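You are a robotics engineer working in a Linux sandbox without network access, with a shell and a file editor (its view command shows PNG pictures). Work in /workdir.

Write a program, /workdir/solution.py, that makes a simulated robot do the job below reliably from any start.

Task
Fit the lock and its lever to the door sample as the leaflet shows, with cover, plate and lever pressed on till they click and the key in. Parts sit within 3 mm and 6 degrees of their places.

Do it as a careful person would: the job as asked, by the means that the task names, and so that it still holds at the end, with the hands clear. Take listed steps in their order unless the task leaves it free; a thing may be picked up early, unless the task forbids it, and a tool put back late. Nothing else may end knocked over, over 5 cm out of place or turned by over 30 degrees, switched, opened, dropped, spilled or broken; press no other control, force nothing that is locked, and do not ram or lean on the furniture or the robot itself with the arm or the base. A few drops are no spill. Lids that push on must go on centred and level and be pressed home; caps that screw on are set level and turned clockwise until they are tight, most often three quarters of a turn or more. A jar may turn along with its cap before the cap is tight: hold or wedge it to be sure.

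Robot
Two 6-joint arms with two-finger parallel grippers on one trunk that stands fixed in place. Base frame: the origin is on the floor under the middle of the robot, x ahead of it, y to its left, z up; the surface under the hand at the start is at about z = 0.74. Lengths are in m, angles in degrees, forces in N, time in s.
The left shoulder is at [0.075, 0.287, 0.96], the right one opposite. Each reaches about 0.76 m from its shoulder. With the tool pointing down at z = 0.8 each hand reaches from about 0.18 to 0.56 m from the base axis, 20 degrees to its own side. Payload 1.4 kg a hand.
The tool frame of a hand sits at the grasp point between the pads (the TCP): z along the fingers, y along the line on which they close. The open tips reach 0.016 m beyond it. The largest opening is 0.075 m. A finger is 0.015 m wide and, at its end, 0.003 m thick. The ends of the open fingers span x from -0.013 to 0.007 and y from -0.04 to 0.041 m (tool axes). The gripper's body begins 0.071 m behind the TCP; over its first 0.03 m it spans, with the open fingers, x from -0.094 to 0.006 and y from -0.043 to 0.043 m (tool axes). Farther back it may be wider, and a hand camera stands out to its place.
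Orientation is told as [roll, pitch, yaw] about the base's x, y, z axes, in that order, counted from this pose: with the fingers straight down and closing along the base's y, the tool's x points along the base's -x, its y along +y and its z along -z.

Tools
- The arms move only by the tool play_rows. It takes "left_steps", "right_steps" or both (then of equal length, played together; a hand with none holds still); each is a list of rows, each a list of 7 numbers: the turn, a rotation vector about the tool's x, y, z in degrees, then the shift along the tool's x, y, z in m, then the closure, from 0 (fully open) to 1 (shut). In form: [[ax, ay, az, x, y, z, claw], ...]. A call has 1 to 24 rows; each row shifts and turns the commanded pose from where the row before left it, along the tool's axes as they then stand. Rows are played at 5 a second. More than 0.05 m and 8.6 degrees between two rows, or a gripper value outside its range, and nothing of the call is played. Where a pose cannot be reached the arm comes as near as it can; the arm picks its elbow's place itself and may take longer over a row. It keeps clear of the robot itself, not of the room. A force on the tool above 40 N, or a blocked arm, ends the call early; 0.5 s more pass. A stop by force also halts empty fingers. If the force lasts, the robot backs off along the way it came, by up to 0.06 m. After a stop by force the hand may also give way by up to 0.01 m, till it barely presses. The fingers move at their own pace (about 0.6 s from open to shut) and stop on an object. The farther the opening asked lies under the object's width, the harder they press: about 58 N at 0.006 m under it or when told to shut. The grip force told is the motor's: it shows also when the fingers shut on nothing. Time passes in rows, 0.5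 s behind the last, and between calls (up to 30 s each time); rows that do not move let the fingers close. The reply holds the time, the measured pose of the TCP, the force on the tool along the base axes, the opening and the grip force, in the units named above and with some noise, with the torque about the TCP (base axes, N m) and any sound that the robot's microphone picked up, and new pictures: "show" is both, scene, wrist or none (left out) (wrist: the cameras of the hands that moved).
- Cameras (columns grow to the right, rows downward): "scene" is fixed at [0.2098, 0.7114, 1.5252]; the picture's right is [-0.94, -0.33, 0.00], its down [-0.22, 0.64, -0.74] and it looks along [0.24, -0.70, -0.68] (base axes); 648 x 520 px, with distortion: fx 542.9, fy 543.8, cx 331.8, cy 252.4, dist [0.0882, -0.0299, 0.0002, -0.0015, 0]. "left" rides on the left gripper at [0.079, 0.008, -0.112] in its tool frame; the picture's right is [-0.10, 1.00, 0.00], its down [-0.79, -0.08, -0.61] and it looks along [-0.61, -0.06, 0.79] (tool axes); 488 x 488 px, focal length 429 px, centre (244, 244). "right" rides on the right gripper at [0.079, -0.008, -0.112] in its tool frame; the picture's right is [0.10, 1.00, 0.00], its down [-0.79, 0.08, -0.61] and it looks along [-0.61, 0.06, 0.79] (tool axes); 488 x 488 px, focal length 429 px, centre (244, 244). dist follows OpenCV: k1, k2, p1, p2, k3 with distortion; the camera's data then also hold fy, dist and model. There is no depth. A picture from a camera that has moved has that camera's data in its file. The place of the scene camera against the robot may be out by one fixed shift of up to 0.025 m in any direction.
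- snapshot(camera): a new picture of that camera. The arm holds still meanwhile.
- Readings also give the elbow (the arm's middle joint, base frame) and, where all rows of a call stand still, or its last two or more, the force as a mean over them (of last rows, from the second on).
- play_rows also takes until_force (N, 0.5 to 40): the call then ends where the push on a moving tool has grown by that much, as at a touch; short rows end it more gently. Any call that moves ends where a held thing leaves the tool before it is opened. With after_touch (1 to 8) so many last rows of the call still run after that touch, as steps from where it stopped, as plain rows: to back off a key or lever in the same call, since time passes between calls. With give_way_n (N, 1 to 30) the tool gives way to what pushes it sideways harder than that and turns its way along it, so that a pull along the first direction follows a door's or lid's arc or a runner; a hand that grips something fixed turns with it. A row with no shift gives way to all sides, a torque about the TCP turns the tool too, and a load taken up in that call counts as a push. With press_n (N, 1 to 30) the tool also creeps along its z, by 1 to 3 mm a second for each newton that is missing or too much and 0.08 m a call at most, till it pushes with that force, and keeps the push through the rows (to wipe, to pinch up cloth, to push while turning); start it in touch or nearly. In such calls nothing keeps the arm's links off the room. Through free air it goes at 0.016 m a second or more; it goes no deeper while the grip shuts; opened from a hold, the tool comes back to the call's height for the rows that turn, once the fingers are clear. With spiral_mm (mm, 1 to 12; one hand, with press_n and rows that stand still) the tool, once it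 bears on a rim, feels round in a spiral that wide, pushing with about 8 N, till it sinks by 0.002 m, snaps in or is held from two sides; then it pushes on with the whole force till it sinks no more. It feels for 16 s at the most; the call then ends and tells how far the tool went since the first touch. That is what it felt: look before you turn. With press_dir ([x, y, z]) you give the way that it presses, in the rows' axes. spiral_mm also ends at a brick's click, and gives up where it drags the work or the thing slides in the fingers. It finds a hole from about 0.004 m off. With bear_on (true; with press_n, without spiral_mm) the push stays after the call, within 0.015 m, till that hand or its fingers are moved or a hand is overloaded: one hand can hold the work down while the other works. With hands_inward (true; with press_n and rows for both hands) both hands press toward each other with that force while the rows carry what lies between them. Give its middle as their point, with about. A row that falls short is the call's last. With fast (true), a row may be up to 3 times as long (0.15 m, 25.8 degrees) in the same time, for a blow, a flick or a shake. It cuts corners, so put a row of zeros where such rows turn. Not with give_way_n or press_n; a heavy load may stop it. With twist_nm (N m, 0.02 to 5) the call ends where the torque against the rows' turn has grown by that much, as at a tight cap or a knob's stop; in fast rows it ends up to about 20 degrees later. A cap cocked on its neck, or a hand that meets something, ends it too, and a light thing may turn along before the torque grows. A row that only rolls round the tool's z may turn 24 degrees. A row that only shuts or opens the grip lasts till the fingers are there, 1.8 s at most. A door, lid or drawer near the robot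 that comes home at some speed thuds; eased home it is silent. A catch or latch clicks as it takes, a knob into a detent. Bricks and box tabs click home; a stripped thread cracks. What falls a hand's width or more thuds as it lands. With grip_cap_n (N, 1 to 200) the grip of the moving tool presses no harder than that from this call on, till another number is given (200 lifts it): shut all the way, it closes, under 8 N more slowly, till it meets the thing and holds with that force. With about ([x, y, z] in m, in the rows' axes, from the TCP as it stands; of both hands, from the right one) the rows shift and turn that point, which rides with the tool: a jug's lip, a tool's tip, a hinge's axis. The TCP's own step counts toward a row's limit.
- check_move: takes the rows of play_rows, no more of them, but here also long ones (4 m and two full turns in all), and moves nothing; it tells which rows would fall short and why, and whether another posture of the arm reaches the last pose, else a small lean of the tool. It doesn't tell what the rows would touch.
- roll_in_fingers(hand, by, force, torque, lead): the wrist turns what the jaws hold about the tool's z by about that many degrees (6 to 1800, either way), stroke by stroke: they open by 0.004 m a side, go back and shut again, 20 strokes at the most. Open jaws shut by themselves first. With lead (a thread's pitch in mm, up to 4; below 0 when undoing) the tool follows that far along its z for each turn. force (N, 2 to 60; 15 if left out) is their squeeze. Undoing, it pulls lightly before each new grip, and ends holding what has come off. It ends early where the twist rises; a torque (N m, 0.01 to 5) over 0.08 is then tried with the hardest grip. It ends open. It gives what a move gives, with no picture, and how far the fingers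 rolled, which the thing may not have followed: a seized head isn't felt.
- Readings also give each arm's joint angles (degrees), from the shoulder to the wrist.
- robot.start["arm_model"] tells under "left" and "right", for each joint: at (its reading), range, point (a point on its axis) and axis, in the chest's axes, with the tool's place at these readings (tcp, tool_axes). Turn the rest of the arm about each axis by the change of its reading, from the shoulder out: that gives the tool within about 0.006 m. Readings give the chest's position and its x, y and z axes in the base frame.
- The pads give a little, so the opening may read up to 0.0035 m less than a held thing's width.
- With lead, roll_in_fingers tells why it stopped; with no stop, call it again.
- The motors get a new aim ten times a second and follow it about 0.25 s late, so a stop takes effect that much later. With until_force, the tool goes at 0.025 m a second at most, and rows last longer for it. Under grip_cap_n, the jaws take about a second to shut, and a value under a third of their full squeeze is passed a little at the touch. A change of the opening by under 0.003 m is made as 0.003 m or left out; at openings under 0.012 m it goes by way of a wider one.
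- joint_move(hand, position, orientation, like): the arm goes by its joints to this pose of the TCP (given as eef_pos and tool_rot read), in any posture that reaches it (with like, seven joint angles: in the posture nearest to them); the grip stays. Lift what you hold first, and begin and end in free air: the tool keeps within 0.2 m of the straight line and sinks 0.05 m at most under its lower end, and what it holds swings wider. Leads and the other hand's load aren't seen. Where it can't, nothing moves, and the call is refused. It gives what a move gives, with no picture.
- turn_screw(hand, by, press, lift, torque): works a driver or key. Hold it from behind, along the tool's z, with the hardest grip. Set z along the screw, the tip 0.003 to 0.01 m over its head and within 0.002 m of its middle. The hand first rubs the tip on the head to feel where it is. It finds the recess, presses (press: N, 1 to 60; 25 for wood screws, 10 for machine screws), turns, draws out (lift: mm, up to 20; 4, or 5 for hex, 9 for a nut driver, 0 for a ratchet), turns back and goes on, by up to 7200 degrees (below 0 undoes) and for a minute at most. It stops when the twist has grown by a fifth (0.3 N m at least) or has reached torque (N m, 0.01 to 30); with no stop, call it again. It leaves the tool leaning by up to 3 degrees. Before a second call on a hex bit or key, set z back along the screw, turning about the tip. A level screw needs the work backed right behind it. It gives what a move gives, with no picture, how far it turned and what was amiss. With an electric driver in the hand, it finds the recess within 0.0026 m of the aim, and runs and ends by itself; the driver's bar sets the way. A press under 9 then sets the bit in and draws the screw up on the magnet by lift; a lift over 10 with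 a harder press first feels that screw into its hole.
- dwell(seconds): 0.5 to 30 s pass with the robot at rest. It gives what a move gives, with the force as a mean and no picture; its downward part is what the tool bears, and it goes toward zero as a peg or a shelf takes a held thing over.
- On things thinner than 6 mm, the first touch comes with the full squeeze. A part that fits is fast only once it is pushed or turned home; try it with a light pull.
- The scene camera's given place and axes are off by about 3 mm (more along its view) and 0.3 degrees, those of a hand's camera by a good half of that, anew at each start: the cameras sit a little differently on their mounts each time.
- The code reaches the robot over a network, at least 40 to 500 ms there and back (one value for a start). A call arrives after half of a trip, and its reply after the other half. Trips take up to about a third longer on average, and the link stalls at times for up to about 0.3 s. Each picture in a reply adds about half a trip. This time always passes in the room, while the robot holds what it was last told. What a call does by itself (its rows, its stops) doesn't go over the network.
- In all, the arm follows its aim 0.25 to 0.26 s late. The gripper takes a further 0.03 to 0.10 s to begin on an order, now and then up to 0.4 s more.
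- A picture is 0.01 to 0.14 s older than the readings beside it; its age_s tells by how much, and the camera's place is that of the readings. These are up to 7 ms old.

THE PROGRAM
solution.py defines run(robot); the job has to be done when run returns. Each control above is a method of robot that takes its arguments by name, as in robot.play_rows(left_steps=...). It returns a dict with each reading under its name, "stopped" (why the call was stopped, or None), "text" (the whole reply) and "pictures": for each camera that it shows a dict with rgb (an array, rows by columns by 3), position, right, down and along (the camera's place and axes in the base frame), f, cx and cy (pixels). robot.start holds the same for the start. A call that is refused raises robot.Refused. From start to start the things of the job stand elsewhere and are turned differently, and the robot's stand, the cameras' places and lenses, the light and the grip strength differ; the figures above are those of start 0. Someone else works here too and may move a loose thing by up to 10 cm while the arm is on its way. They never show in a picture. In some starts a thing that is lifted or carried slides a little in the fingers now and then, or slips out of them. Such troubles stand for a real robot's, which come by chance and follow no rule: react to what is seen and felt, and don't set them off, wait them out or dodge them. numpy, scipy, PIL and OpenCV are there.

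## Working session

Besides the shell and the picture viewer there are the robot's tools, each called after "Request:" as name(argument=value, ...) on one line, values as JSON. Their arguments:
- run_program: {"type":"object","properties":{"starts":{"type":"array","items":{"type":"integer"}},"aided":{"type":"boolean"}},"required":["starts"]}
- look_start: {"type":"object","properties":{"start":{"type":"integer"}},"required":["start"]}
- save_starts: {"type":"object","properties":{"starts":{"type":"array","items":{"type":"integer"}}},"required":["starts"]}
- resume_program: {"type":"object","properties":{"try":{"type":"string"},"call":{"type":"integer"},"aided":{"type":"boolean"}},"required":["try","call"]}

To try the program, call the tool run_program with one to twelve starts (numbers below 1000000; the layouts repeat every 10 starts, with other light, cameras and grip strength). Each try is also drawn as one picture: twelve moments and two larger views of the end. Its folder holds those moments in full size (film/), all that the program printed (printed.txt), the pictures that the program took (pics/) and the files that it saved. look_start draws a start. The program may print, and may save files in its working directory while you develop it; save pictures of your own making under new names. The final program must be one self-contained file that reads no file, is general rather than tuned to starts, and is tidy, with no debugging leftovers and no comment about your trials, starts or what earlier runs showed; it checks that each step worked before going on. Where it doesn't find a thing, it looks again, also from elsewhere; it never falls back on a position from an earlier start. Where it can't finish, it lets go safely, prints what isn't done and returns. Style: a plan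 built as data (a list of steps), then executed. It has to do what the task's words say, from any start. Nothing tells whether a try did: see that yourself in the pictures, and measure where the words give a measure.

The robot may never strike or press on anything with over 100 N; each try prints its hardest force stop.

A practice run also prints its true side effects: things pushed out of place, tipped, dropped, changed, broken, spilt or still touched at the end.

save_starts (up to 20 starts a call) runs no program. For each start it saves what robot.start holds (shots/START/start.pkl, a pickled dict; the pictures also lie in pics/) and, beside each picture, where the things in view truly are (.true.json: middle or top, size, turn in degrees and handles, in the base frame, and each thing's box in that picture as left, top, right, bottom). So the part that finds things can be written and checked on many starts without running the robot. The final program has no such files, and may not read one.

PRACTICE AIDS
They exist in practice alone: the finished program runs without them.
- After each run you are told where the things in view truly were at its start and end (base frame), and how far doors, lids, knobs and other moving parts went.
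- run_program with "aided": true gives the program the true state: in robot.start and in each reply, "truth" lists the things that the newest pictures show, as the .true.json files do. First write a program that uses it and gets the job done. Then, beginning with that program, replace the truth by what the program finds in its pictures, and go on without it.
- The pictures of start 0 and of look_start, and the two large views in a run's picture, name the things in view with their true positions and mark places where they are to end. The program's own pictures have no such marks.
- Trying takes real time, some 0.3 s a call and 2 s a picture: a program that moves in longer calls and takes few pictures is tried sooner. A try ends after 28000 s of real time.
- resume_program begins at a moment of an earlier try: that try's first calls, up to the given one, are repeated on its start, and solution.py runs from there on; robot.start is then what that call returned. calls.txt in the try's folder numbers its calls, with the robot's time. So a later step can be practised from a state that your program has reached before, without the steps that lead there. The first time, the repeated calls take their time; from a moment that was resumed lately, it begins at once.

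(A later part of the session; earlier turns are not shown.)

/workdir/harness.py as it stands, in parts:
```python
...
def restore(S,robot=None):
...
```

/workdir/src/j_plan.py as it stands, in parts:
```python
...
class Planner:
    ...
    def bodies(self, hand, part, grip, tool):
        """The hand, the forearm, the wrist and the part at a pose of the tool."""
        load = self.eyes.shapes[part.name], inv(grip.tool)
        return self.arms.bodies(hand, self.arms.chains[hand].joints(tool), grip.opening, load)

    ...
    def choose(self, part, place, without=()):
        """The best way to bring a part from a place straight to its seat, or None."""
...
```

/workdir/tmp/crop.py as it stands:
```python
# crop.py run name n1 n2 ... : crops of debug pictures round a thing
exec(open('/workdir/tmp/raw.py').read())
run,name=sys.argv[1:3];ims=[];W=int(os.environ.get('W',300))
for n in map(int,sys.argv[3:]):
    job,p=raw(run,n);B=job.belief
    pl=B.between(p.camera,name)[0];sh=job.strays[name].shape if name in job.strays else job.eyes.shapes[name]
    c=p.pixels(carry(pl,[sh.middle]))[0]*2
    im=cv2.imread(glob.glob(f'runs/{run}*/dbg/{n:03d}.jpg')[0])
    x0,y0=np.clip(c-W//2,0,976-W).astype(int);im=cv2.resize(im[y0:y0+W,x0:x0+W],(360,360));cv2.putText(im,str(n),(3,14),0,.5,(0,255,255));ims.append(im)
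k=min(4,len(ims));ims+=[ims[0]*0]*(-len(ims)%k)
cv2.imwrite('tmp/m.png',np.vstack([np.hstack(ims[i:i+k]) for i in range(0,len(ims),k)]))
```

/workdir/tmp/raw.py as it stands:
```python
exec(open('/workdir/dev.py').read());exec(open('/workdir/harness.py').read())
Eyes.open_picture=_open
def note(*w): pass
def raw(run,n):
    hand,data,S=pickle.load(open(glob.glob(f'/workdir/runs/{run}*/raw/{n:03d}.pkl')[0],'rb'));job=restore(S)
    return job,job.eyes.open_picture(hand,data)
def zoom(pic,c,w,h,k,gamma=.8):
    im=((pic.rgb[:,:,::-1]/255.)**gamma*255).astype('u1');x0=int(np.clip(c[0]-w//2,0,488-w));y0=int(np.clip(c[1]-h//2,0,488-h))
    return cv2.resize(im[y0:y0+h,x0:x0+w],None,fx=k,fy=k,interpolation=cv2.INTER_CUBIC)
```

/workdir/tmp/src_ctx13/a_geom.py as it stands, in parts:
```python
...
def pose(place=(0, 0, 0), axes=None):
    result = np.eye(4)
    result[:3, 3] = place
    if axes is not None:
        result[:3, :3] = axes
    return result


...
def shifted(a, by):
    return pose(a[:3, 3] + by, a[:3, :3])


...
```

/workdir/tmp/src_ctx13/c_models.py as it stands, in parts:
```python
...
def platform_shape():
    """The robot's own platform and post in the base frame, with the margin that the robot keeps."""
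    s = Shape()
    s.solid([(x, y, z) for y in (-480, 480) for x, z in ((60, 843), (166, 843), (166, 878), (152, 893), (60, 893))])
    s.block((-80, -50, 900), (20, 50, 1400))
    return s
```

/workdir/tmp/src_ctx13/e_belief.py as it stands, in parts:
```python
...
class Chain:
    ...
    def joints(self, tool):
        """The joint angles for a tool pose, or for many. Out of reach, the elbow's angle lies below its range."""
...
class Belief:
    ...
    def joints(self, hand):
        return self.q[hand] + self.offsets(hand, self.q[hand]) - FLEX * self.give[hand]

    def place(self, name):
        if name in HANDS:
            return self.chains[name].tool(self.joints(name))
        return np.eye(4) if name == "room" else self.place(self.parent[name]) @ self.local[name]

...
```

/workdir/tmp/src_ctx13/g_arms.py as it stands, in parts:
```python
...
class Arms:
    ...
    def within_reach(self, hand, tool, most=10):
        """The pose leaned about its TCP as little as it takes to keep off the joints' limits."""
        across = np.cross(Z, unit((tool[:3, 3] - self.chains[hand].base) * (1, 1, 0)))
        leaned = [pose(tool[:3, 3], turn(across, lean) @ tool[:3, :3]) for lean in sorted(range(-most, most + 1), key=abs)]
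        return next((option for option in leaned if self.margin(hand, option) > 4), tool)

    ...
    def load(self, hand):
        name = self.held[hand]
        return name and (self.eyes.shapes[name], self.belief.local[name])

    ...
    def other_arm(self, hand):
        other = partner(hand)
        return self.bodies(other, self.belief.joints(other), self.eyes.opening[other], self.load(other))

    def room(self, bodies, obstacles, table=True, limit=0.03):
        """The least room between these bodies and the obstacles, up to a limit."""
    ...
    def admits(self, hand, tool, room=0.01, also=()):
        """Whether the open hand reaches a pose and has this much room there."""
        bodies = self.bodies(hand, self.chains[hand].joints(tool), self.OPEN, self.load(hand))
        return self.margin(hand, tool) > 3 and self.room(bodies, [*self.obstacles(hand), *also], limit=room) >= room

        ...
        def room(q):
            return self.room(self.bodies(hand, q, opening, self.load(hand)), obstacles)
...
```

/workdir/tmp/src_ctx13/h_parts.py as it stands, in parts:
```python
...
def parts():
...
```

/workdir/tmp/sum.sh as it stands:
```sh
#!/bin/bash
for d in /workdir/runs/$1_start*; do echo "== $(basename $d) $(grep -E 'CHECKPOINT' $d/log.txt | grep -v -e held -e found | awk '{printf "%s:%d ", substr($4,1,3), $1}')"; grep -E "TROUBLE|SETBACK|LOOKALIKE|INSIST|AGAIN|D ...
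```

Request:
run_program(starts=[90,91,92,93,94,95,96,97,98,99,100,101])

```text
start 90: the program ran to its end; ended at 585 s after 341 calls; force stops 0; side effects: none; picture: runs/058_start90/film.png
truly, at the start (base frame, m): mortise lock middle [0.563, 0.301, 0.771], turned -96.0 degrees; lock cylinder middle [0.272, -0.304, 0.774], turned 177.0 degrees; square spindle middle [0.561, -0.26, 0.791], turned -92.0 degrees; handle rose middle [0.631, -0.277, 0.769], turned -92.0 degrees; door key middle [0.558, -0.395, 0.772], turned -92.0 degrees; rose cover middle [0.426, 0.176, 0.745], turned -34.0 degrees; keyhole plate middle [0.38, 0.015, 0.744], turned 170.0 degrees; door lever middle [0.674, -0.398, 0.798], turned -92.0 degrees; lock rest middle [0.573, 0.3, 0.752], turned -96.0 degrees
truly, at the end (base frame, m): mortise lock middle [0.51, -0.055, 0.786], turned -90.0 degrees; square spindle middle [0.53, -0.026, 0.798], turned -90.0 degrees; handle rose middle [0.53, -0.025, 0.806], turned -90.0 degrees; door key middle [0.53, -0.097, 0.822], turned -90.0 degrees; rose cover middle [0.53, -0.025, 0.812], turned -77.0 degrees; keyhole plate middle [0.53, -0.105, 0.812], turned -90.0 degrees; door lever middle [0.586, -0.025, 0.846], turned -90.0 degrees; drain grate middle [0.431, 0.485, 0.76], turned -90.0 degrees; grate rest middle [0.431, 0.485, 0.749], turned -90.0 degrees; dip tube middle [0.535, 0.482, 0.761], turned -90.0 degrees; drain frame middle [0.435, 0.615, 0.76], turned -90.0 degrees; lock rest middle [0.576, 0.3, 0.752], turned -96.0 degrees

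start 91: the program ran to its end; ended at 557 s after 308 calls; force stops 0; side effects: none; picture: runs/058_start91/film.png
truly, at the start (base frame, m): mortise lock middle [0.623, 0.281, 0.771], turned -62.0 degrees; lock cylinder middle [0.251, -0.301, 0.774], turned -180.0 degrees; square spindle middle [0.43, -0.368, 0.791], turned -65.0 degrees; handle rose middle [0.5, -0.352, 0.769], turned -65.0 degrees; door key middle [0.487, -0.49, 0.772], turned -65.0 degrees; rose cover middle [0.338, -0.006, 0.745], turned 15.0 degrees; keyhole plate middle [0.376, 0.243, 0.744], turned 157.0 degrees; door lever middle [0.593, -0.441, 0.798], turned -65.0 degrees; fittings holder middle [0.498, -0.419, 0.768], turned -65.0 degrees
truly, at the end (base frame, m): mortise lock middle [0.509, -0.055, 0.786], turned -90.0 degrees; lock cylinder middle [0.53, -0.105, 0.786], turned -90.0 degrees; door key middle [0.53, -0.097, 0.822], turned -90.0 degrees; rose cover middle [0.53, -0.025, 0.812], turned -16.0 degrees; keyhole plate middle [0.53, -0.105, 0.812], turned -90.0 degrees; door lever middle [0.586, -0.025, 0.846], turned -90.0 degrees; drain grate middle [0.431, 0.485, 0.76], turned -90.0 degrees; grate rest middle [0.431, 0.485, 0.749], turned -90.0 degrees; fittings holder middle [0.498, -0.419, 0.768], turned -65.0 degrees; dip tube middle [0.535, 0.482, 0.761], turned -90.0 degrees

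start 92: the program ran to its end; ended at 675 s after 375 calls; force stops 0; side effects: none; picture: runs/058_start92/film.png
truly, at the start (base frame, m): mortise lock middle [0.456, 0.195, 0.771], turned -84.0 degrees; lock cylinder middle [0.672, -0.51, 0.774], turned 144.0 degrees; square spindle middle [0.379, -0.382, 0.791], turned -72.0 degrees; handle rose middle [0.45, -0.374, 0.769], turned -72.0 degrees; door key middle [0.421, -0.51, 0.772], turned -72.0 degrees; rose cover middle [0.571, 0.201, 0.745], turned -119.0 degrees; keyhole plate middle [0.354, -0.073, 0.744], turned 92.0 degrees; door lever middle [0.532, -0.473, 0.798], turned -72.0 degrees; lock rest middle [0.466, 0.196, 0.752], turned -84.0 degrees; fittings holder middle [0.44, -0.44, 0.768], turned -72.0 degrees
truly, at the end (base frame, m): mortise lock middle [0.509, -0.105, 0.786], turned -90.0 degrees; lock cylinder middle [0.53, -0.155, 0.786], turned -90.0 degrees; square spindle middle [0.53, -0.075, 0.798], turned -90.0 degrees; door key middle [0.53, -0.147, 0.822], turned -90.0 degrees; rose cover middle [0.53, -0.075, 0.812], turned -147.0 degrees; keyhole plate middle [0.53, -0.155, 0.812], turned -90.0 degrees; door lever middle [0.586, -0.075, 0.846], turned -90.0 degrees; drain grate middle [0.431, 0.435, 0.76], turned -90.0 degrees; grate rest middle [0.431, 0.435, 0.749], turned -90.0 degrees; fittings holder middle [0.443, -0.444, 0.768], turned -73.0 degrees; drain frame middle [0.435, 0.565, 0.76], turned -90.0 degrees; lock rest middle [0.468, 0.196, 0.752], turned -83.0 degrees; dip tube middle [0.535, 0.432, 0.761], turned -90.0 degrees; trap cup middle [0.542, 0.515, 0.772], turned -90.0 degrees

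start 93: the program ran to its end; ended at 588 s after 329 calls; force stops 0; side effects: none; picture: runs/058_start93/film.png
truly, at the start (base frame, m): mortise lock middle [0.61, 0.215, 0.771], turned -94.0 degrees; lock cylinder middle [0.596, -0.238, 0.774], turned -128.0 degrees; square spindle middle [0.437, -0.283, 0.791], turned -88.0 degrees; handle rose middle [0.507, -0.295, 0.769], turned -88.0 degrees; door key middle [0.442, -0.417, 0.772], turned -88.0 degrees; rose cover middle [0.458, 0.278, 0.745], turned 146.0 degrees; keyhole plate middle [0.345, -0.101, 0.744], turned -118.0 degrees; door lever middle [0.558, -0.413, 0.798], turned -88.0 degrees; fittings holder middle [0.479, -0.356, 0.768], turned -88.0 degrees; lock rest middle [0.62, 0.215, 0.752], turned -94.0 degrees
truly, at the end (base frame, m): mortise lock middle [0.509, -0.055, 0.786], turned -90.0 degrees; lock cylinder middle [0.53, -0.105, 0.786], turned -90.0 degrees; square spindle middle [0.53, -0.025, 0.798], turned -89.0 degrees; handle rose middle [0.53, -0.025, 0.806], turned -90.0 degrees; door key middle [0.53, -0.097, 0.822], turned -90.0 degrees; rose cover middle [0.53, -0.025, 0.812], turned 72.0 degrees; keyhole plate middle [0.53, -0.105, 0.812], turned -90.0 degrees; door lever middle [0.586, -0.025, 0.846], turned -90.0 degrees; drain grate middle [0.431, 0.485, 0.76], turned -90.0 degrees; grate rest middle [0.431, 0.485, 0.749], turned -90.0 degrees; fittings holder middle [0.479, -0.356, 0.768], turned -88.0 degrees; dip tube middle [0.535, 0.482, 0.761], turned -90.0 degrees; drain frame middle [0.435, 0.615, 0.76], turned -90.0 degrees; trap cup middle [0.542, 0.565, 0.772], turned -90.0 degrees

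start 94: the program ran to its end; ended at 529 s after 312 calls; force stops 0; side effects: none; picture: runs/058_start94/film.png
truly, at the start (base frame, m): mortise lock middle [0.532, 0.235, 0.771], turned -80.0 degrees; lock cylinder middle [0.661, -0.349, 0.774], turned -145.0 degrees; square spindle middle [0.398, -0.302, 0.791], turned -100.0 degrees; handle rose middle [0.464, -0.329, 0.769], turned -100.0 degrees; door key middle [0.375, -0.435, 0.772], turned -100.0 degrees; rose cover middle [0.4, 0.372, 0.745], turned -54.0 degrees; keyhole plate middle [0.396, 0.229, 0.744], turned -138.0 degrees; door lever middle [0.491, -0.455, 0.798], turned -100.0 degrees; fittings holder middle [0.425, -0.383, 0.768], turned -100.0 degrees; lock rest middle [0.542, 0.236, 0.752], turned -80.0 degrees
truly, at the end (base frame, m): mortise lock middle [0.56, -0.055, 0.786], turned -90.0 degrees; lock cylinder middle [0.58, -0.105, 0.786], turned -90.0 degrees; square spindle middle [0.58, -0.025, 0.798], turned -90.0 degrees; door key middle [0.58, -0.098, 0.822], turned -90.0 degrees; rose cover middle [0.58, -0.025, 0.812], turned -164.0 degrees; keyhole plate middle [0.58, -0.105, 0.812], turned -90.0 degrees; door lever middle [0.636, -0.024, 0.846], turned -89.0 degrees; fittings holder middle [0.425, -0.383, 0.768], turned -100.0 degrees; drain grate middle [0.481, 0.485, 0.76], turned -90.0 degrees; grate rest middle [0.481, 0.485, 0.749], turned -90.0 degrees; lock rest middle [0.545, 0.237, 0.752], turned -79.0 degrees; drain frame middle [0.485, 0.615, 0.76], turned -90.0 degrees; dip tube middle [0.585, 0.482, 0.761], turned -90.0 degrees

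start 95: the program ran to its end; ended at 559 s after 304 calls; force stops 0; side effects: none; picture: runs/058_start95/film.png
truly, at the start (base frame, m): mortise lock middle [0.653, 0.222, 0.771], turned -105.0 degrees; lock cylinder middle [0.393, -0.405, 0.774], turned 8.0 degrees; square spindle middle [0.496, -0.378, 0.791], turned -69.0 degrees; handle rose middle [0.567, -0.366, 0.769], turned -69.0 degrees; door key middle [0.545, -0.504, 0.772], turned -69.0 degrees; rose cover middle [0.465, 0.17, 0.745], turned -71.0 degrees; keyhole plate middle [0.365, 0.09, 0.744], turned -72.0 degrees; door lever middle [0.654, -0.461, 0.798], turned -69.0 degrees; fittings holder middle [0.561, -0.433, 0.768], turned -69.0 degrees
truly, at the end (base frame, m): mortise lock middle [0.509, -0.055, 0.786], turned -90.0 degrees; lock cylinder middle [0.53, -0.106, 0.786], turned -90.0 degrees; square spindle middle [0.53, -0.025, 0.798], turned -90.0 degrees; handle rose middle [0.53, -0.025, 0.806], turned -90.0 degrees; door key middle [0.53, -0.098, 0.822], turned -90.0 degrees; rose cover middle [0.53, -0.025, 0.812], turned -101.0 degrees; keyhole plate middle [0.53, -0.105, 0.812], turned -90.0 degrees; door lever middle [0.586, -0.025, 0.846], turned -90.0 degrees; drain grate middle [0.431, 0.485, 0.76], turned -90.0 degrees; grate rest middle [0.431, 0.485, 0.749], turned -90.0 degrees; dip tube middle [0.535, 0.482, 0.761], turned -90.0 degrees; drain frame middle [0.435, 0.615, 0.76], turned -90.0 degrees; fittings holder middle [0.561, -0.433, 0.768], turned -69.0 degrees; trap cup middle [0.542, 0.565, 0.772], turned -90.0 degrees

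start 96: the program ran to its end; ended at 854 s after 519 calls; force stops 0; side effects: none; picture: runs/058_start96/film.png
truly, at the start (base frame, m): mortise lock middle [0.589, 0.288, 0.771], turned -108.0 degrees; lock cylinder middle [0.559, -0.255, 0.774], turned 136.0 degrees; square spindle middle [0.29, -0.372, 0.791], turned -62.0 degrees; handle rose middle [0.359, -0.352, 0.769], turned -62.0 degrees; door key middle [0.354, -0.491, 0.772], turned -62.0 degrees; rose cover middle [0.39, 0.169, 0.745], turned -144.0 degrees; keyhole plate middle [0.293, -0.012, 0.744], turned -53.0 degrees; door lever middle [0.457, -0.436, 0.798], turned -62.0 degrees; fittings holder middle [0.361, -0.419, 0.768], turned -62.0 degrees
truly, at the end (base frame, m): mortise lock middle [0.509, -0.055, 0.786], turned -90.0 degrees; lock cylinder middle [0.529, -0.106, 0.786], turned -90.0 degrees; door key middle [0.53, -0.097, 0.822], turned -91.0 degrees; rose cover middle [0.53, -0.025, 0.812], turned 171.0 degrees; keyhole plate middle [0.53, -0.105, 0.812], turned -90.0 degrees; door lever middle [0.586, -0.025, 0.846], turned -90.0 degrees; fittings holder middle [0.361, -0.419, 0.768], turned -62.0 degrees; dip tube middle [0.535, 0.482, 0.761], turned -90.0 degrees

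start 97: the program ran to its end; ended at 476 s after 298 calls; force stops 0; side effects: none; picture: runs/058_start97/film.png
truly, at the start (base frame, m): mortise lock middle [0.597, 0.229, 0.771], turned -115.0 degrees; lock cylinder middle [0.347, -0.343, 0.774], turned -41.0 degrees; handle rose middle [0.529, -0.322, 0.769], turned -93.0 degrees; door key middle [0.453, -0.438, 0.772], turned -93.0 degrees; rose cover middle [0.411, -0.081, 0.745], turned 86.0 degrees; keyhole plate middle [0.449, 0.173, 0.744], turned -23.0 degrees; door lever middle [0.57, -0.444, 0.798], turned -93.0 degrees; fittings holder middle [0.496, -0.38, 0.768], turned -93.0 degrees; lock rest middle [0.605, 0.225, 0.752], turned -115.0 degrees
truly, at the end (base frame, m): mortise lock middle [0.509, -0.105, 0.786], turned -90.0 degrees; lock cylinder middle [0.53, -0.155, 0.786], turned -90.0 degrees; door key middle [0.53, -0.147, 0.822], turned -90.0 degrees; rose cover middle [0.53, -0.075, 0.812], turned 87.0 degrees; keyhole plate middle [0.53, -0.155, 0.812], turned -90.0 degrees; door lever middle [0.586, -0.075, 0.846], turned -90.0 degrees; drain grate middle [0.431, 0.435, 0.76], turned -90.0 degrees; grate rest middle [0.431, 0.435, 0.749], turned -90.0 degrees; fittings holder middle [0.496, -0.38, 0.768], turned -93.0 degrees; dip tube middle [0.535, 0.432, 0.761], turned -90.0 degrees

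start 98: the program ran to its end; ended at 569 s after 345 calls; force stops 0; side effects: none; picture: runs/058_start98/film.png
truly, at the start (base frame, m): mortise lock middle [0.615, 0.307, 0.771], turned -64.0 degrees; lock cylinder middle [0.403, -0.001, 0.774], turned -40.0 degrees; square spindle middle [0.406, -0.216, 0.791], turned -98.0 degrees; handle rose middle [0.473, -0.24, 0.769], turned -98.0 degrees; door key middle [0.387, -0.349, 0.772], turned -98.0 degrees; rose cover middle [0.469, 0.435, 0.745], turned 52.0 degrees; keyhole plate middle [0.403, 0.069, 0.744], turned -110.0 degrees; door lever middle [0.503, -0.366, 0.798], turned -98.0 degrees; fittings holder middle [0.435, -0.296, 0.768], turned -98.0 degrees; lock rest middle [0.624, 0.311, 0.752], turned -64.0 degrees
truly, at the end (base frame, m): mortise lock middle [0.559, -0.005, 0.786], turned -90.0 degrees; lock cylinder middle [0.58, -0.055, 0.786], turned -90.0 degrees; square spindle middle [0.58, 0.025, 0.798], turned 180.0 degrees; rose cover middle [0.58, 0.025, 0.812], turned -22.0 degrees; door lever middle [0.636, 0.025, 0.846], turned -90.0 degrees; fittings holder middle [0.435, -0.296, 0.768], turned -98.0 degrees; drain grate middle [0.481, 0.535, 0.76], turned -90.0 degrees; grate rest middle [0.481, 0.535, 0.749], turned -90.0 degrees

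start 99: the program ran to its end; ended at 498 s after 309 calls; force stops 0; side effects: none; picture: runs/058_start99/film.png
truly, at the start (base frame, m): mortise lock middle [0.617, 0.296, 0.771], turned -73.0 degrees; lock cylinder middle [0.466, -0.273, 0.774], turned 47.0 degrees; square spindle middle [0.42, -0.342, 0.791], turned -94.0 degrees; handle rose middle [0.489, -0.362, 0.769], turned -94.0 degrees; door key middle [0.411, -0.476, 0.772], turned -94.0 degrees; rose cover middle [0.346, 0.144, 0.745], turned -120.0 degrees; keyhole plate middle [0.362, 0.005, 0.744], turned -51.0 degrees; door lever middle [0.527, -0.485, 0.798], turned -94.0 degrees; fittings holder middle [0.455, -0.419, 0.768], turned -94.0 degrees
truly, at the end (base frame, m): mortise lock middle [0.509, -0.055, 0.786], turned -90.0 degrees; door key middle [0.529, -0.097, 0.822], turned -90.0 degrees; rose cover middle [0.53, -0.025, 0.812], turned -166.0 degrees; keyhole plate middle [0.53, -0.105, 0.812], turned -90.0 degrees; door lever middle [0.586, -0.025, 0.846], turned -90.0 degrees; fittings holder middle [0.455, -0.42, 0.768], turned -94.0 degrees; drain grate middle [0.431, 0.485, 0.76], turned -90.0 degrees; grate rest middle [0.431, 0.485, 0.749], turned -90.0 degrees; dip tube middle [0.535, 0.482, 0.761], turned -90.0 degrees

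start 100: the program ran to its end; ended at 568 s after 357 calls; force stops 0; side effects: none; picture: runs/058_start100/film.png
truly, at the start (base frame, m): mortise lock middle [0.563, 0.301, 0.771], turned -96.0 degrees; lock cylinder middle [0.272, -0.304, 0.774], turned 177.0 degrees; square spindle middle [0.561, -0.26, 0.791], turned -92.0 degrees; handle rose middle [0.631, -0.277, 0.769], turned -92.0 degrees; door key middle [0.558, -0.395, 0.772], turned -92.0 degrees; rose cover middle [0.426, 0.176, 0.745], turned -34.0 degrees; keyhole plate middle [0.38, 0.015, 0.744], turned 170.0 degrees; door lever middle [0.674, -0.398, 0.798], turned -92.0 degrees; drain grate middle [0.431, 0.485, 0.76], turned -90.0 degrees; grate rest middle [0.431, 0.485, 0.749], turned -90.0 degrees; drain frame middle [0.435, 0.615, 0.76], turned -90.0 degrees; dip tube middle [0.535, 0.482, 0.761], turned -90.0 degrees; trap cup middle [0.542, 0.565, 0.772], turned -90.0 degrees; lock rest middle [0.573, 0.3, 0.752], turned -96.0 degrees; lip seal middle [0.425, 0.737, 0.746], turned -90.0 degrees; hair sieve middle [0.542, 0.647, 0.746], turned -90.0 degrees
truly, at the end (base frame, m): mortise lock middle [0.51, -0.055, 0.786], turned -90.0 degrees; square spindle middle [0.53, -0.025, 0.798], turned -90.0 degrees; keyhole plate middle [0.53, -0.105, 0.812], turned -90.0 degrees; door lever middle [0.586, -0.025, 0.846], turned -90.0 degrees; drain grate middle [0.431, 0.485, 0.76], turned -90.0 degrees; grate rest middle [0.431, 0.485, 0.749], turned -90.0 degrees; dip tube middle [0.535, 0.482, 0.761], turned -90.0 degrees; drain frame middle [0.435, 0.615, 0.76], turned -90.0 degrees; lock rest middle [0.576, 0.3, 0.752], turned -95.0 degrees; trap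 cup middle [0.542, 0.565, 0.772], turned -90.0 degrees

start 101: the program ran to its end; ended at 225 s after 79 calls; force stops 0; side effects: none; picture: runs/058_start101/film.png
truly, at the start (base frame, m): mortise lock middle [0.623, 0.281, 0.771], turned -62.0 degrees; lock cylinder middle [0.251, -0.301, 0.774], turned -180.0 degrees; square spindle middle [0.43, -0.368, 0.791], turned -65.0 degrees; handle rose middle [0.5, -0.352, 0.769], turned -65.0 degrees; door key middle [0.487, -0.49, 0.772], turned -65.0 degrees; rose cover middle [0.338, -0.006, 0.745], turned 15.0 degrees; keyhole plate middle [0.376, 0.243, 0.744], turned 157.0 degrees; door lever middle [0.593, -0.441, 0.798], turned -65.0 degrees; fittings holder middle [0.498, -0.419, 0.768], turned -65.0 degrees
truly, at the end (base frame, m): mortise lock middle [0.623, 0.281, 0.771], turned -62.0 degrees; lock cylinder middle [0.251, -0.301, 0.774], turned -180.0 degrees; square spindle middle [0.43, -0.368, 0.791], turned -65.0 degrees; handle rose middle [0.5, -0.352, 0.769], turned -65.0 degrees; door key middle [0.487, -0.49, 0.772], turned -65.0 degrees; rose cover middle [0.338, -0.006, 0.745], turned 15.0 degrees; keyhole plate middle [0.376, 0.243, 0.744], turned 157.0 degrees; door lever middle [0.593, -0.441, 0.798], turned -65.0 degrees; drain grate middle [0.431, 0.485, 0.76], turned -90.0 degrees; grate rest middle [0.431, 0.485, 0.749], turned -90.0 degrees; fittings holder middle [0.498, -0.419, 0.768], turned -65.0 degrees; dip tube middle [0.535, 0.482, 0.761], turned -90.0 degrees
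```

```bash
cd /workdir && sed -i 's/TROUBLE|SETBACK|AGAIN/TROUBLE|SETBACK|LOOKALIKE|INSIST|AGAIN/' tmp/sum.sh && bash tmp/sum.sh 058 10 150; cut -c1-110 runs/058_start101/log.txt | head -70
```

```text
== 058_start100 sur:79 loc:143 cyl:203 spi:255 ros:306 cov:363 pla:418 lev:473 key:562 
528.3 AGAIN
567.7 DONE
== 058_start101 sur:62 
 62.4 INSIST 11.273858868380188 [0, np.float64(-0.006946643885500599)]
 62.4 TROUBLE the left hand cannot reach where it is needed
 83.5 HUNT lock [625.8 280.5 26.4] [-0. -0.1 10. ] merit 505 q 0.74 clear 3 afloat 0.0 proof 1.0 table
 90.2 INSIST 6.347762029251097 [0, np.float64(-0.006946643885500613)]
 90.2 TROUBLE the left hand cannot reach where it is needed
109.0 HUNT lock [625.7 280.1 26.8] [-0. -0.1 10. ] merit 528 q 0.75 clear 3 afloat 0.0 proof 1.0 table
115.2 INSIST 6.148928154540574 [0, np.float64(-0.006946643885500703)]
115.2 TROUBLE the left hand cannot reach where it is needed
134.2 HUNT lock [625.6 280. 26.6] [-0. -0.1 10. ] merit 517 q 0.75 clear 3 afloat 0.0 proof 1.0 table
140.5 INSIST 6.0606063894235085 [0, np.float64(-0.0069466438855008)]
== 058_start90 sur:109 loc:180 cyl:236 spi:277 ros:319 cov:410 pla:468 lev:527 key:579 
330.5 TROUBLE the cover is not where it was
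584.5 DONE
== 058_start91 sur:63 loc:127 cyl:186 spi:235 ros:286 cov:333 pla:445 lev:501 key:552 
557.2 DONE
== 058_start92 sur:75 loc:251 cyl:308 spi:358 ros:457 cov:509 pla:569 lev:624 key:671 
 97.8 TROUBLE the lock slipped out of the fingers
120.1 HUNT lock [444.8 210.3 30.8] [-0.1 -0. 10. ] merit 316 q 0.72 clear 3 afloat -0.2 proof 1.0 None
374.5 TROUBLE the rose slipped out of the fingers
395.9 HUNT rose [ 465.8 -365.2 29.2] [ 0. 0.1 10. ] merit 191 q 0.88 clear 3 afloat 0.0 proof 1.0 holder
675.2 DONE
== 058_start93 sur:81 loc:147 cyl:246 spi:295 ros:344 cov:403 pla:479 lev:536 key:582 
215.3 AGAIN
417.9 TROUBLE the plate is not where it was
587.7 DONE
== 058_start94 sur:72 loc:131 cyl:187 spi:235 ros:286 cov:352 pla:411 lev:464 key:524 
529.2 DONE
== 058_start95 sur:59 loc:128 cyl:194 spi:257 ros:306 cov:377 pla:439 lev:495 key:553 
558.6 DONE
== 058_start96 sur:95 loc:160 cyl:228 spi:280 ros:330 cov:386 pla:437 lev:491 key:846 
538.9 AGAIN
561.9 AGAIN
581.8 AGAIN
629.0 AGAIN
647.3 AGAIN
672.4 AGAIN
677.1 TROUBLE the key does not go in
727.7 HUNT key [239.4 11.8 2. ] [-10. -0.2 -0.1] merit 177 q 0.77 clear 3 afloat -1.5 proof 1.0 None
854.0 DONE
== 058_start97 sur:61 loc:129 cyl:180 spi:227 ros:268 cov:322 pla:376 lev:426 key:472 
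445.6 excess 1.4992899876155663
476.4 DONE
== 058_start98 sur:69 loc:170 cyl:234 spi:287 ros:337 cov:398 pla:462 lev:514 key:563 
569.1 DONE
== 058_start99 sur:73 loc:138 cyl:198 spi:245 ros:295 cov:340 pla:384 lev:442 key:492 
497.6 DONE
  9.7   pic 1 r lock 0.73/325/0.82 s-1 NEW
  9.7   pic 1 r plate 0.83/169/0.88 s-1 NEW
 25.8   pic 2 r door 0.82/307/0.94 s0 [-0.4  0.1 -0.6 -0.1 -0.   0. ]
 25.8   pic 2 r lock 0.73/376/0.80 s2 [ 0.9  0.3 -0.4  0.1  0.2 -0.1]
 34.2   pic 3 r door 0.65/87 s3 [-1.2 -4.3 -2.4 -0.7 -0.1  0.1]
 41.0   pic 4 r door 0.92/89/0.94 s1 [-0.3  1.4  1.2  0.1 -0.1  0. ]
 41.0   pic 4 r holder 0.78/223/0.92 s-1 NEW
 41.0   pic 4 r cylinder 0.57/160/0.23 s-1 NEW
 50.3   pic 5 r door 0.86/239/0.91 s1 [ 1.1 -0.1  1.   0.2 -0.2 -0. ]
 50.3   pic 5 r cover 0.82/137/0.95 s-1 NEW
 62.4 CALL 16 dwell {'seconds': 0.5} F [0.7, 0.3, 0.1] 
 62.4 CHECKPOINT 16 survey
 62.4 TAKE lock left 20.2807319664072 [ 9.6  0.7 -2.7] 0.02012586559517347
 62.4 INSIST 11.273858868380188 [0, np.float64(-0.006946643885500599)]
 62.4 TROUBLE the left hand cannot reach where it is needed
 71.9   pic 7 l rest 0.39/283 s14 [-10.2   3.9   5.1   0.2   0.4   0.6]
 76.4   pic 8 l rest 0.34/292 s7 [-4.3  3.8  7.2 -0.1  0.4  0.3]
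 83.5   pic 9 l rest 0.35/292 s11 [-5.2  7.   1.9  0.3 -0.3  0.8]
 83.5 HUNT lock [625.8 280.5  26.4] [-0.  -0.1 10. ] merit 505 q 0.74 clear 3 afloat 0.0 proof 1.0 table
 90.2 CALL 26 dwell {'seconds': 0.5} F [0.9, 0.0, 0.3] 
 90.2 CHECKPOINT 26 found lock
 90.2 TAKE lock left 20.280731966407124 [ 9.6  0.7 -2.7] 0.02012586559517347
 90.2 INSIST 6.347762029251097 [0, np.float64(-0.006946643885500613)]
 90.2 TROUBLE the left hand cannot reach where it is needed
109.0 HUNT lock [625.7 280.1  26.8] [-0.  -0.1 10. ] merit 528 q 0.75 clear 3 afloat 0.0 proof 1.0 table
115.2 CALL 36 dwell {'seconds': 0.5} F [-0.3, 0.2, -0.2] 
115.2 CHECKPOINT 36 found lock
115.2 TAKE lock left 20.28073196640738 [ 9.6  0.7 -2.7] 0.02012586559517347
115.2 INSIST 6.148928154540574 [0, np.float64(-0.006946643885500703)]
115.2 TROUBLE the left hand cannot reach where it is needed
134.2 HUNT lock [625.6 280.   26.6] [-0.  -0.1 10. ] merit 517 q 0.75 clear 3 afloat 0.0 proof 1.0 table
140.5 CALL 46 dwell {'seconds': 0.5} F [-0.3, -0.6, 0.0] 
140.5 CHECKPOINT 46 found lock
140.5 TAKE lock left 20.280731966407963 [ 9.6  0.7 -2.7] 0.02012586559517347
140.5 INSIST 6.0606063894235085 [0, np.float64(-0.0069466438855008)]
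140.5 TROUBLE the left hand cannot reach where it is needed
159.2 HUNT lock [625.5 280.3  26.7] [-0.  -0.1 10. ] merit 519 q 0.75 clear 3 afloat 0.0 proof 1.0 table
165.5 CALL 56 dwell {'seconds': 0.5} F [0.5, -0.5, -0.9] 
165.5 CHECKPOINT 56 found lock
165.5 TAKE lock left 20.28073196640822 [ 9.6  0.7 -2.7] 0.02012586559517347
165.5 INSIST 6.055141435052455 [0, np.float64(-0.006946643885501237)]
165.5 TROUBLE the left hand cannot reach where it is needed
184.1 HUNT lock [625.7 280.1  26.8] [-0.  -0.1 10. ] merit 514 q 0.74 clear 3 afloat 0.0 proof 1.0 table
190.2 CALL 66 dwell {'seconds': 0.5} F [-0.5, 0.2, 0.2] 
190.2 CHECKPOINT 66 found lock
190.2 TAKE lock left 20.280731966408148 [ 9.6  0.7 -2.7] 0.02012586559517347
190.2 INSIST 6.0675101891984475 [0, np.float64(-0.006946643885501355)]
190.2 TROUBLE the left hand cannot reach where it is needed
209.1 HUNT lock [625.6 280.   26.7] [-0.  -0.1 10. ] merit 523 q 0.75 clear 3 afloat 0.0 proof 1.0 table
215.2 CALL 76 dwell {'seconds': 0.5} F [0.0, 0.5, -0.3] 
215.2 CHECKPOINT 76 found lock
215.2 TAKE lock left 20.28073196640809 [ 9.6  0.7 -2.7] 0.02012586559517347
215.2 INSIST 6.187935243474442 [0, np.float64(-0.006946643885501341)]
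215.2 TROUBLE the left hand cannot reach where it is needed
215.2 SETBACK the left hand cannot reach where it is needed
```

```bash
cd /workdir && cat > tmp/t11.py <<'E'
exec(open('/workdir/tmp/raw.py').read())
import traceback
job=restore(pickle.load(open('runs/058_start101/ck_16.pkl','rb')));A=job.arms;B=job.belief;part=job.parts['lock']
c=job.planner.choose(part,B.place('lock'));g=c.grip;hand=c.hand
for view in ((0.04, 0.06), (0.05, 0.035), (0.065, 0),(0.028,0),(0,0)):
    tool=A.within_reach(hand,B.place('lock') @ shifted(g.tool, -view[0] * g.way) @ pose(-view[1] * Z),10)
    q=A.chains[hand].joints(tool)
    print(view,A.admits(hand,tool,also=A.other_arm(hand)),q.round(),tool[:3,3].round(3),[round(A.room([b],[(platform_shape(),np.eye(4))],limit=0.05),4) for b in A.bodies(hand,q,0.075,None,False)],[round(A.room([b],[(platform_shape(),np.eye(4))],limit=0),4) for b in A.bodies(hand,q,0.075,None,False)])
E
python tmp/t11.py; sed -n 178,186p src/b_shape.py; sed -n 223,232p src/c_models.py
```

```text
(0.04, 0.06) False [ 31.  55. 116. -47. 149. -62.] [0.51 0.21 0.79] [np.float64(0.013), 0.05, 0.05] [0, 0, 0]
(0.05, 0.035) False [ 29.  56. 114. -48. 147. -64.] [0.53 0.22 0.79] [np.float64(0.0088), 0.05, 0.05] [0, 0, 0]
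(0.065, 0) False [ 27.  58. 111. -50. 145. -66.] [0.54 0.23 0.78] [np.float64(0.0033), 0.05, 0.05] [0, 0, 0]
(0.028, 0) False [ 23.  63. 104. -50. 142. -69.] [0.57 0.25 0.77] [np.float64(-0.0069), 0.05, 0.05] [np.float64(-0.0069), 0, 0]
(0, 0) False [ 21.  67.  98. -49. 139. -71.] [0.6  0.26 0.77] [np.float64(-0.0147), 0.05, 0.05] [np.float64(-0.0147), 0, 0]
    def distances(self, points):
        return np.min([(points @ planes[:, :3].T + planes[:, 3]).max(1) for planes in self.solids], 0)

    def distance(self, points, limit):
        """How far the nearest of the points is from this shape, or the limit if that is less."""
        near = points[((points > self.low - limit) & (points < self.high + limit)).all(1)]
        return min(limit, self.distances(near).min()) if len(near) else limit


@lru_cache(maxsize=1)
def platform_shape():
    """The robot's own platform and post in the base frame, with the margin that the robot keeps."""
    s = Shape()
    s.solid([(x, y, z) for y in (-480, 480) for x, z in ((60, 843), (166, 843), (166, 878), (152, 893), (60, 893))])
    s.block((-80, -50, 900), (20, 50, 1400))
    return s
```

```bash
cd /workdir && awk '$1>490 && $1<600' runs/058_start96/log.txt | grep -v settle | cut -c1-110 | head -70
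```

```text
491.6 CALL 285 dwell {'seconds': 0.5} F [0.7, 0.5, -0.8] 
491.6 CHECKPOINT 285 lever
491.6 TAKE key right 14.47831982630001 [ 0.   2.6 -9.7] 0.0057
498.8   pic 67 r holder 0.72/67 s3 [-0.5  0.7  1.   0.2  0.1 -0.1]
498.8   pic 67 r key 0.81/87 s2 [ 0.1  0.  -0.1 -0.6  1.9  0.2]
500.8   pic 68 r holder 0.82/57/0.92 s4 [ 0.3  0.7  0.5  0.1 -0.3  0.1]
500.8   pic 68 r key 0.66/104 s3 [ 0.1 -0.2  0.4 -0.   0.  -0.8]
505.3   pic 69 r holder 0.84/43/0.92 s2 [-0.4  0.3 -0.5  0.1  0.1 -0.2]
505.3   pic 69 r key 0.66/103 s5 [-0.5  0.5  0.7 -0.  -0.4 -0.1]
507.2 closed 5.0 5.7 [-0.5  0.  -0.3  0.2 -0.3  0.1]
510.8 excess 0.1539996520581306
510.8   pic 70 r holder 0.82/68/0.94 s6 [0.9 1.1 0.1 0.1 0.  0.1]
510.8   pic 70 r key 0.76/22 s1 [ 0.3 -0.9 -0.4 -0.   0.8 -0.2]
510.8 in hand [-0.5  0.  -0.3  0.2 -0.3  0.1] 0.4539996520581306
512.4 CALL 298 dwell {'seconds': 0.5} F [0.6, -0.5, -1.4] 
512.4 CHECKPOINT 298 held key
517.8   pic 71 r door 0.64/54 s7 [ 2.4  0.3  0.1  0.1 -0.2 -0.3]
517.8   pic 71 r key 0.85/23 s2 [-0.5 -1.5  0.9  2.4 -0.3  0.2]
521.5   pic 72 r door 0.64/55 s1 [ 0.6  0.3  0.   0.1 -0.1 -0. ]
521.5   pic 72 r key 0.81/21 s1 [-0.5 -0.7  1.1  0.2 -0.7  0.2]
524.0   pic 73 r door 0.65/54 s0 [ 0.2 -0.1 -0.2  0.   0.  -0. ]
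524.0   pic 73 r key 0.86/54 s27 [ -0.3   3.6  -0.3 -13.   -1.2   2.5]
527.5   off [-0.3 -1.2 23.6] [-0.2  0.3  0. ]
529.7   off [ 1.7  4.7 24.4] [ 1.8 -0.3  0.1]
531.3   off [-0.7  1.3 24.6] [ 0.8  0.5 -0.1]
532.7   off [-0.2  0.5 24.2] [ 0.6  0.6 -0.4]
534.1   off [ 0.7  0.4 23.9] [ 0.6  0.3 -0.5]
534.1   pic 74 r door 0.65/54 s0 [ 0.4  0.   0.3  0.1 -0.1 -0. ]
534.1   pic 74 r key 0.84/32 s1 [ 0.1 -0.1  2.2  0.  -0.1  0.1]
536.1   off [ 1.   1.1 27.1] [ 0.6 -0.1  1.1]
537.5   off [ 0.7 -0.1 25.7] [ 0.2  0.  -0. ]
538.9   off [-6.1  4.  22.6] [ 0.4  1.3 -1.1]
538.9 AGAIN
543.2   pic 75 r door 0.62/54 s0 [ 0.1 -0.   0.1 -0.  -0.  -0. ]
543.2   pic 75 r key 0.84/63 s3 [-0.1 -0.   3.   0.1 -0.5 -2. ]
544.8   pic 76 r door 0.61/53 s0 [ 0.1 -0.1 -0.3 -0.   0.   0. ]
544.8   pic 76 r key 0.81/62 s2 [-0.2  0.   0.1 -0.  -0.2 -1.3]
546.2   pic 77 r door 0.59/53 s1 [ 0.6 -0.1  0.   0.  -0.1 -0.1]
546.2   pic 77 r key 0.89/46 s1 [-0.1 -0.1 -0.8 -0.  -0.1  0.3]
549.1   off [ 1.9 -0.2 27.3] [ 0.1 -0.3 -0.3]
550.5   off [ 1.7  1.  28.4] [ 0.1 -0.4  0.1]
552.0   off [ 1.1  1.1 27.6] [ 0.1 -0.1 -0.2]
553.4   off [-0.1  0.8 27.5] [ 0.1 -0.  -0.7]
553.4   pic 78 r door 0.63/52 s0 [ 0.2  0.2  0.5  0.1 -0.1  0. ]
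553.4   pic 78 r key 0.87/46 s1 [-0.  -0.1  0.2 -0.   0.2 -0.2]
555.1   off [-2.1 -0.1 28.1] [-0.   0.5  2.2]
556.5   off [ 4.   0.6 27.5] [ 0.3 -0.7 -0.4]
558.1   off [-1.8  2.8 25.3] [ 0.6  0.7 -2.9]
559.7   off [-5.3  2.1 23.8] [0.1 1.1 2.9]
561.9   off [-6.3  4.5 24.1] [1.4 0.9 0.5]
561.9 AGAIN
566.2   pic 79 r door 0.65/55 s0 [-0.2 -0.  -0.3 -0.   0.   0.1]
566.2   pic 79 r key 0.89/46 s0 [-0.  -0.1 -0.8 -0.   0.   0.4]
568.8   pic 80 r door 0.64/54 s0 [ 0.3  0.   0.3  0.  -0.1 -0. ]
568.8   pic 80 r key 0.88/46 s0 [ 0.  -0.  -0.4  0.  -0.1  0.3]
571.2   pic 81 r door 0.61/53 s0 [ 0.1 -0.1 -0.2  0.   0.   0. ]
571.2   pic 81 r key 0.88/46 s0 [ 0.1  0.  -0.  -0.   0.2 -0.2]
574.1   off [ 0.5  0.9 27.1] [ 0.3 -0.1  0.2]
575.5   off [-0.8  0.1 27.5] [ 0.1  0.3 -0.1]
576.9   off [-0.3 -0.1 27.3] [ 0.2 -0.  -0.7]
578.3   off [ 0.4  0.5 27. ] [ 0.4  0.  -1.2]
578.3   pic 82 r door 0.64/53 s0 [ 0.2 -0.   0.1  0.  -0.  -0.1]
578.3   pic 82 r key 0.89/46 s0 [ 0.   0.  -0.7 -0.  -0.   0.1]
580.2   off [-2.5  0.2 27.6] [-0.1  0.3  3.3]
581.8   off [-6.9 -1.9 22.2] [-0.5  1.5 -0.3]
581.8 AGAIN
586.4   pic 83 r door 0.65/54 s0 [ 0.2 -0.1 -0.2 -0.  -0.  -0. ]
586.4   pic 83 r key 0.87/46 s0 [ 0.  -0.   0.5 -0.1  0.2  0. ]
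588.7   pic 84 r door 0.62/55 s1 [ 0.4 -0.   0.2  0.  -0.1 -0. ]
588.7   pic 84 r key 0.89/31 s1 [-0.   0.1 -0.7  0.  -0.   0.2]
```

```bash
cd /workdir && W=300 python tmp/crop.py 058_start96 key 70 71 72 73 74 75 77 80; awk '$1>600' runs/058_start96/log.txt | grep -E "key|TAKE|in hand" | cut -c1-110 | tail -32
```

```text
633.6   pic 88 r key 0.89/31 s0 [ 0.  -0.  -0.4  0.   0.   0.1]
633.6   pic 89 r key 0.84/60 s1 [-0.   0.1 -0.4  0.  -0.1 -0.6]
637.3   pic 90 r key 0.88/46 s1 [ 0.  -0.1  0.7 -0.   0.3 -0.1]
645.4   pic 91 r key 0.80/61 s2 [-0.1  0.  -0.1  0.  -0.2 -0.7]
651.8   pic 92 r key 0.87/46 s1 [ 0.  -0.1 -0.8 -0.   0.2  0.4]
654.1   pic 93 r key 0.81/60 s1 [-0.   0.1 -0.3 -0.  -0.2 -0.6]
656.5   pic 94 r key 0.88/44 s1 [-0.  -0.1 -0.9 -0.   0.1  0.1]
663.6   pic 95 r key 0.89/44 s0 [ 0.  -0.   0.4 -0.   0.2 -0.1]
677.1 TROUBLE the key does not go in
695.4   pic 96 r key 0.79/61 s1 [-0.1  0.1 -0.4  0.  -0.  -0.6]
727.7 HUNT key [239.4  11.8   2. ] [-10.   -0.2  -0.1] merit 177 q 0.77 clear 3 afloat -1.5 proof 1.0 None
731.4 CHECKPOINT 450 found key
731.4 TAKE key left 41.192944390611906 [ 8.7  0.  -4.9] 0.014
745.3   pic 100 l key 0.80/160 s1 [ 1.5 -1.5 -0.8  0.4 -0.5  1. ]
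747.3   pic 101 l key 0.77/143 s2 [ 0.2  0.2 -1.3  0.1  0.1  0.2]
751.5   pic 102 l key 0.76/143 s3 [-0.2  0.2  1.5 -0.2  0.  -0. ]
756.8   pic 103 l key 0.86/121 s0 [-0.5  0.   0.   0.2 -0.3  0.2]
756.8 in hand [-0.5  0.1 -0.1 -0.3 -0.2 -0.5] 2.243991740972683
771.1   pic 104 l key 0.85/118 s1 [ 0.  -0.1  0.2  0.   0.2 -0.2]
771.1 TAKE key right 10.441899005042508 [ 0.   5.7 -8.2] 0.0057
778.5   pic 105 r key 0.69/101 s4 [-1.1 -0.7  0.1 -0.1  0.6  0.6]
781.6   pic 106 r key 0.66/125 s52 [-0.   3.8 -2.  -0.5 -0.7  2.6]
785.7   pic 107 r key 0.55/140 s12 [-0.6  2.  -0.6 -0.9 -0.1 -1.2]
801.8   pic 108 r key 0.73/103 s16 [-0.9  4.3 -2.6  0.4 -0.7  2.3]
801.8 in hand [ 0.3 -0.4 -1.3  0.8  0.5  1.8] 0.4697503908720931
803.1 CHECKPOINT 488 held key
811.5   pic 109 r key 0.73/88 s2 [-0.1  0.6 -0.5 -1.  -0.   0.1]
813.0   pic 110 r key 0.71/91 s2 [-0.  -0.5  0.3 -0.6 -0.1  0.2]
814.4   pic 111 r key 0.75/91 s0 [-0.  -0.1  0.1 -0.2  0.   0. ]
831.0   pic 112 r key 0.75/85 s1 [ 0.  -0.1  0.  -0.4  0.   0. ]
845.5   pic 113 r key 0.80/108 s3 [-0.4  0.3 -1.4  0.   0.6 -0.2]
846.9 CHECKPOINT 517 key
```

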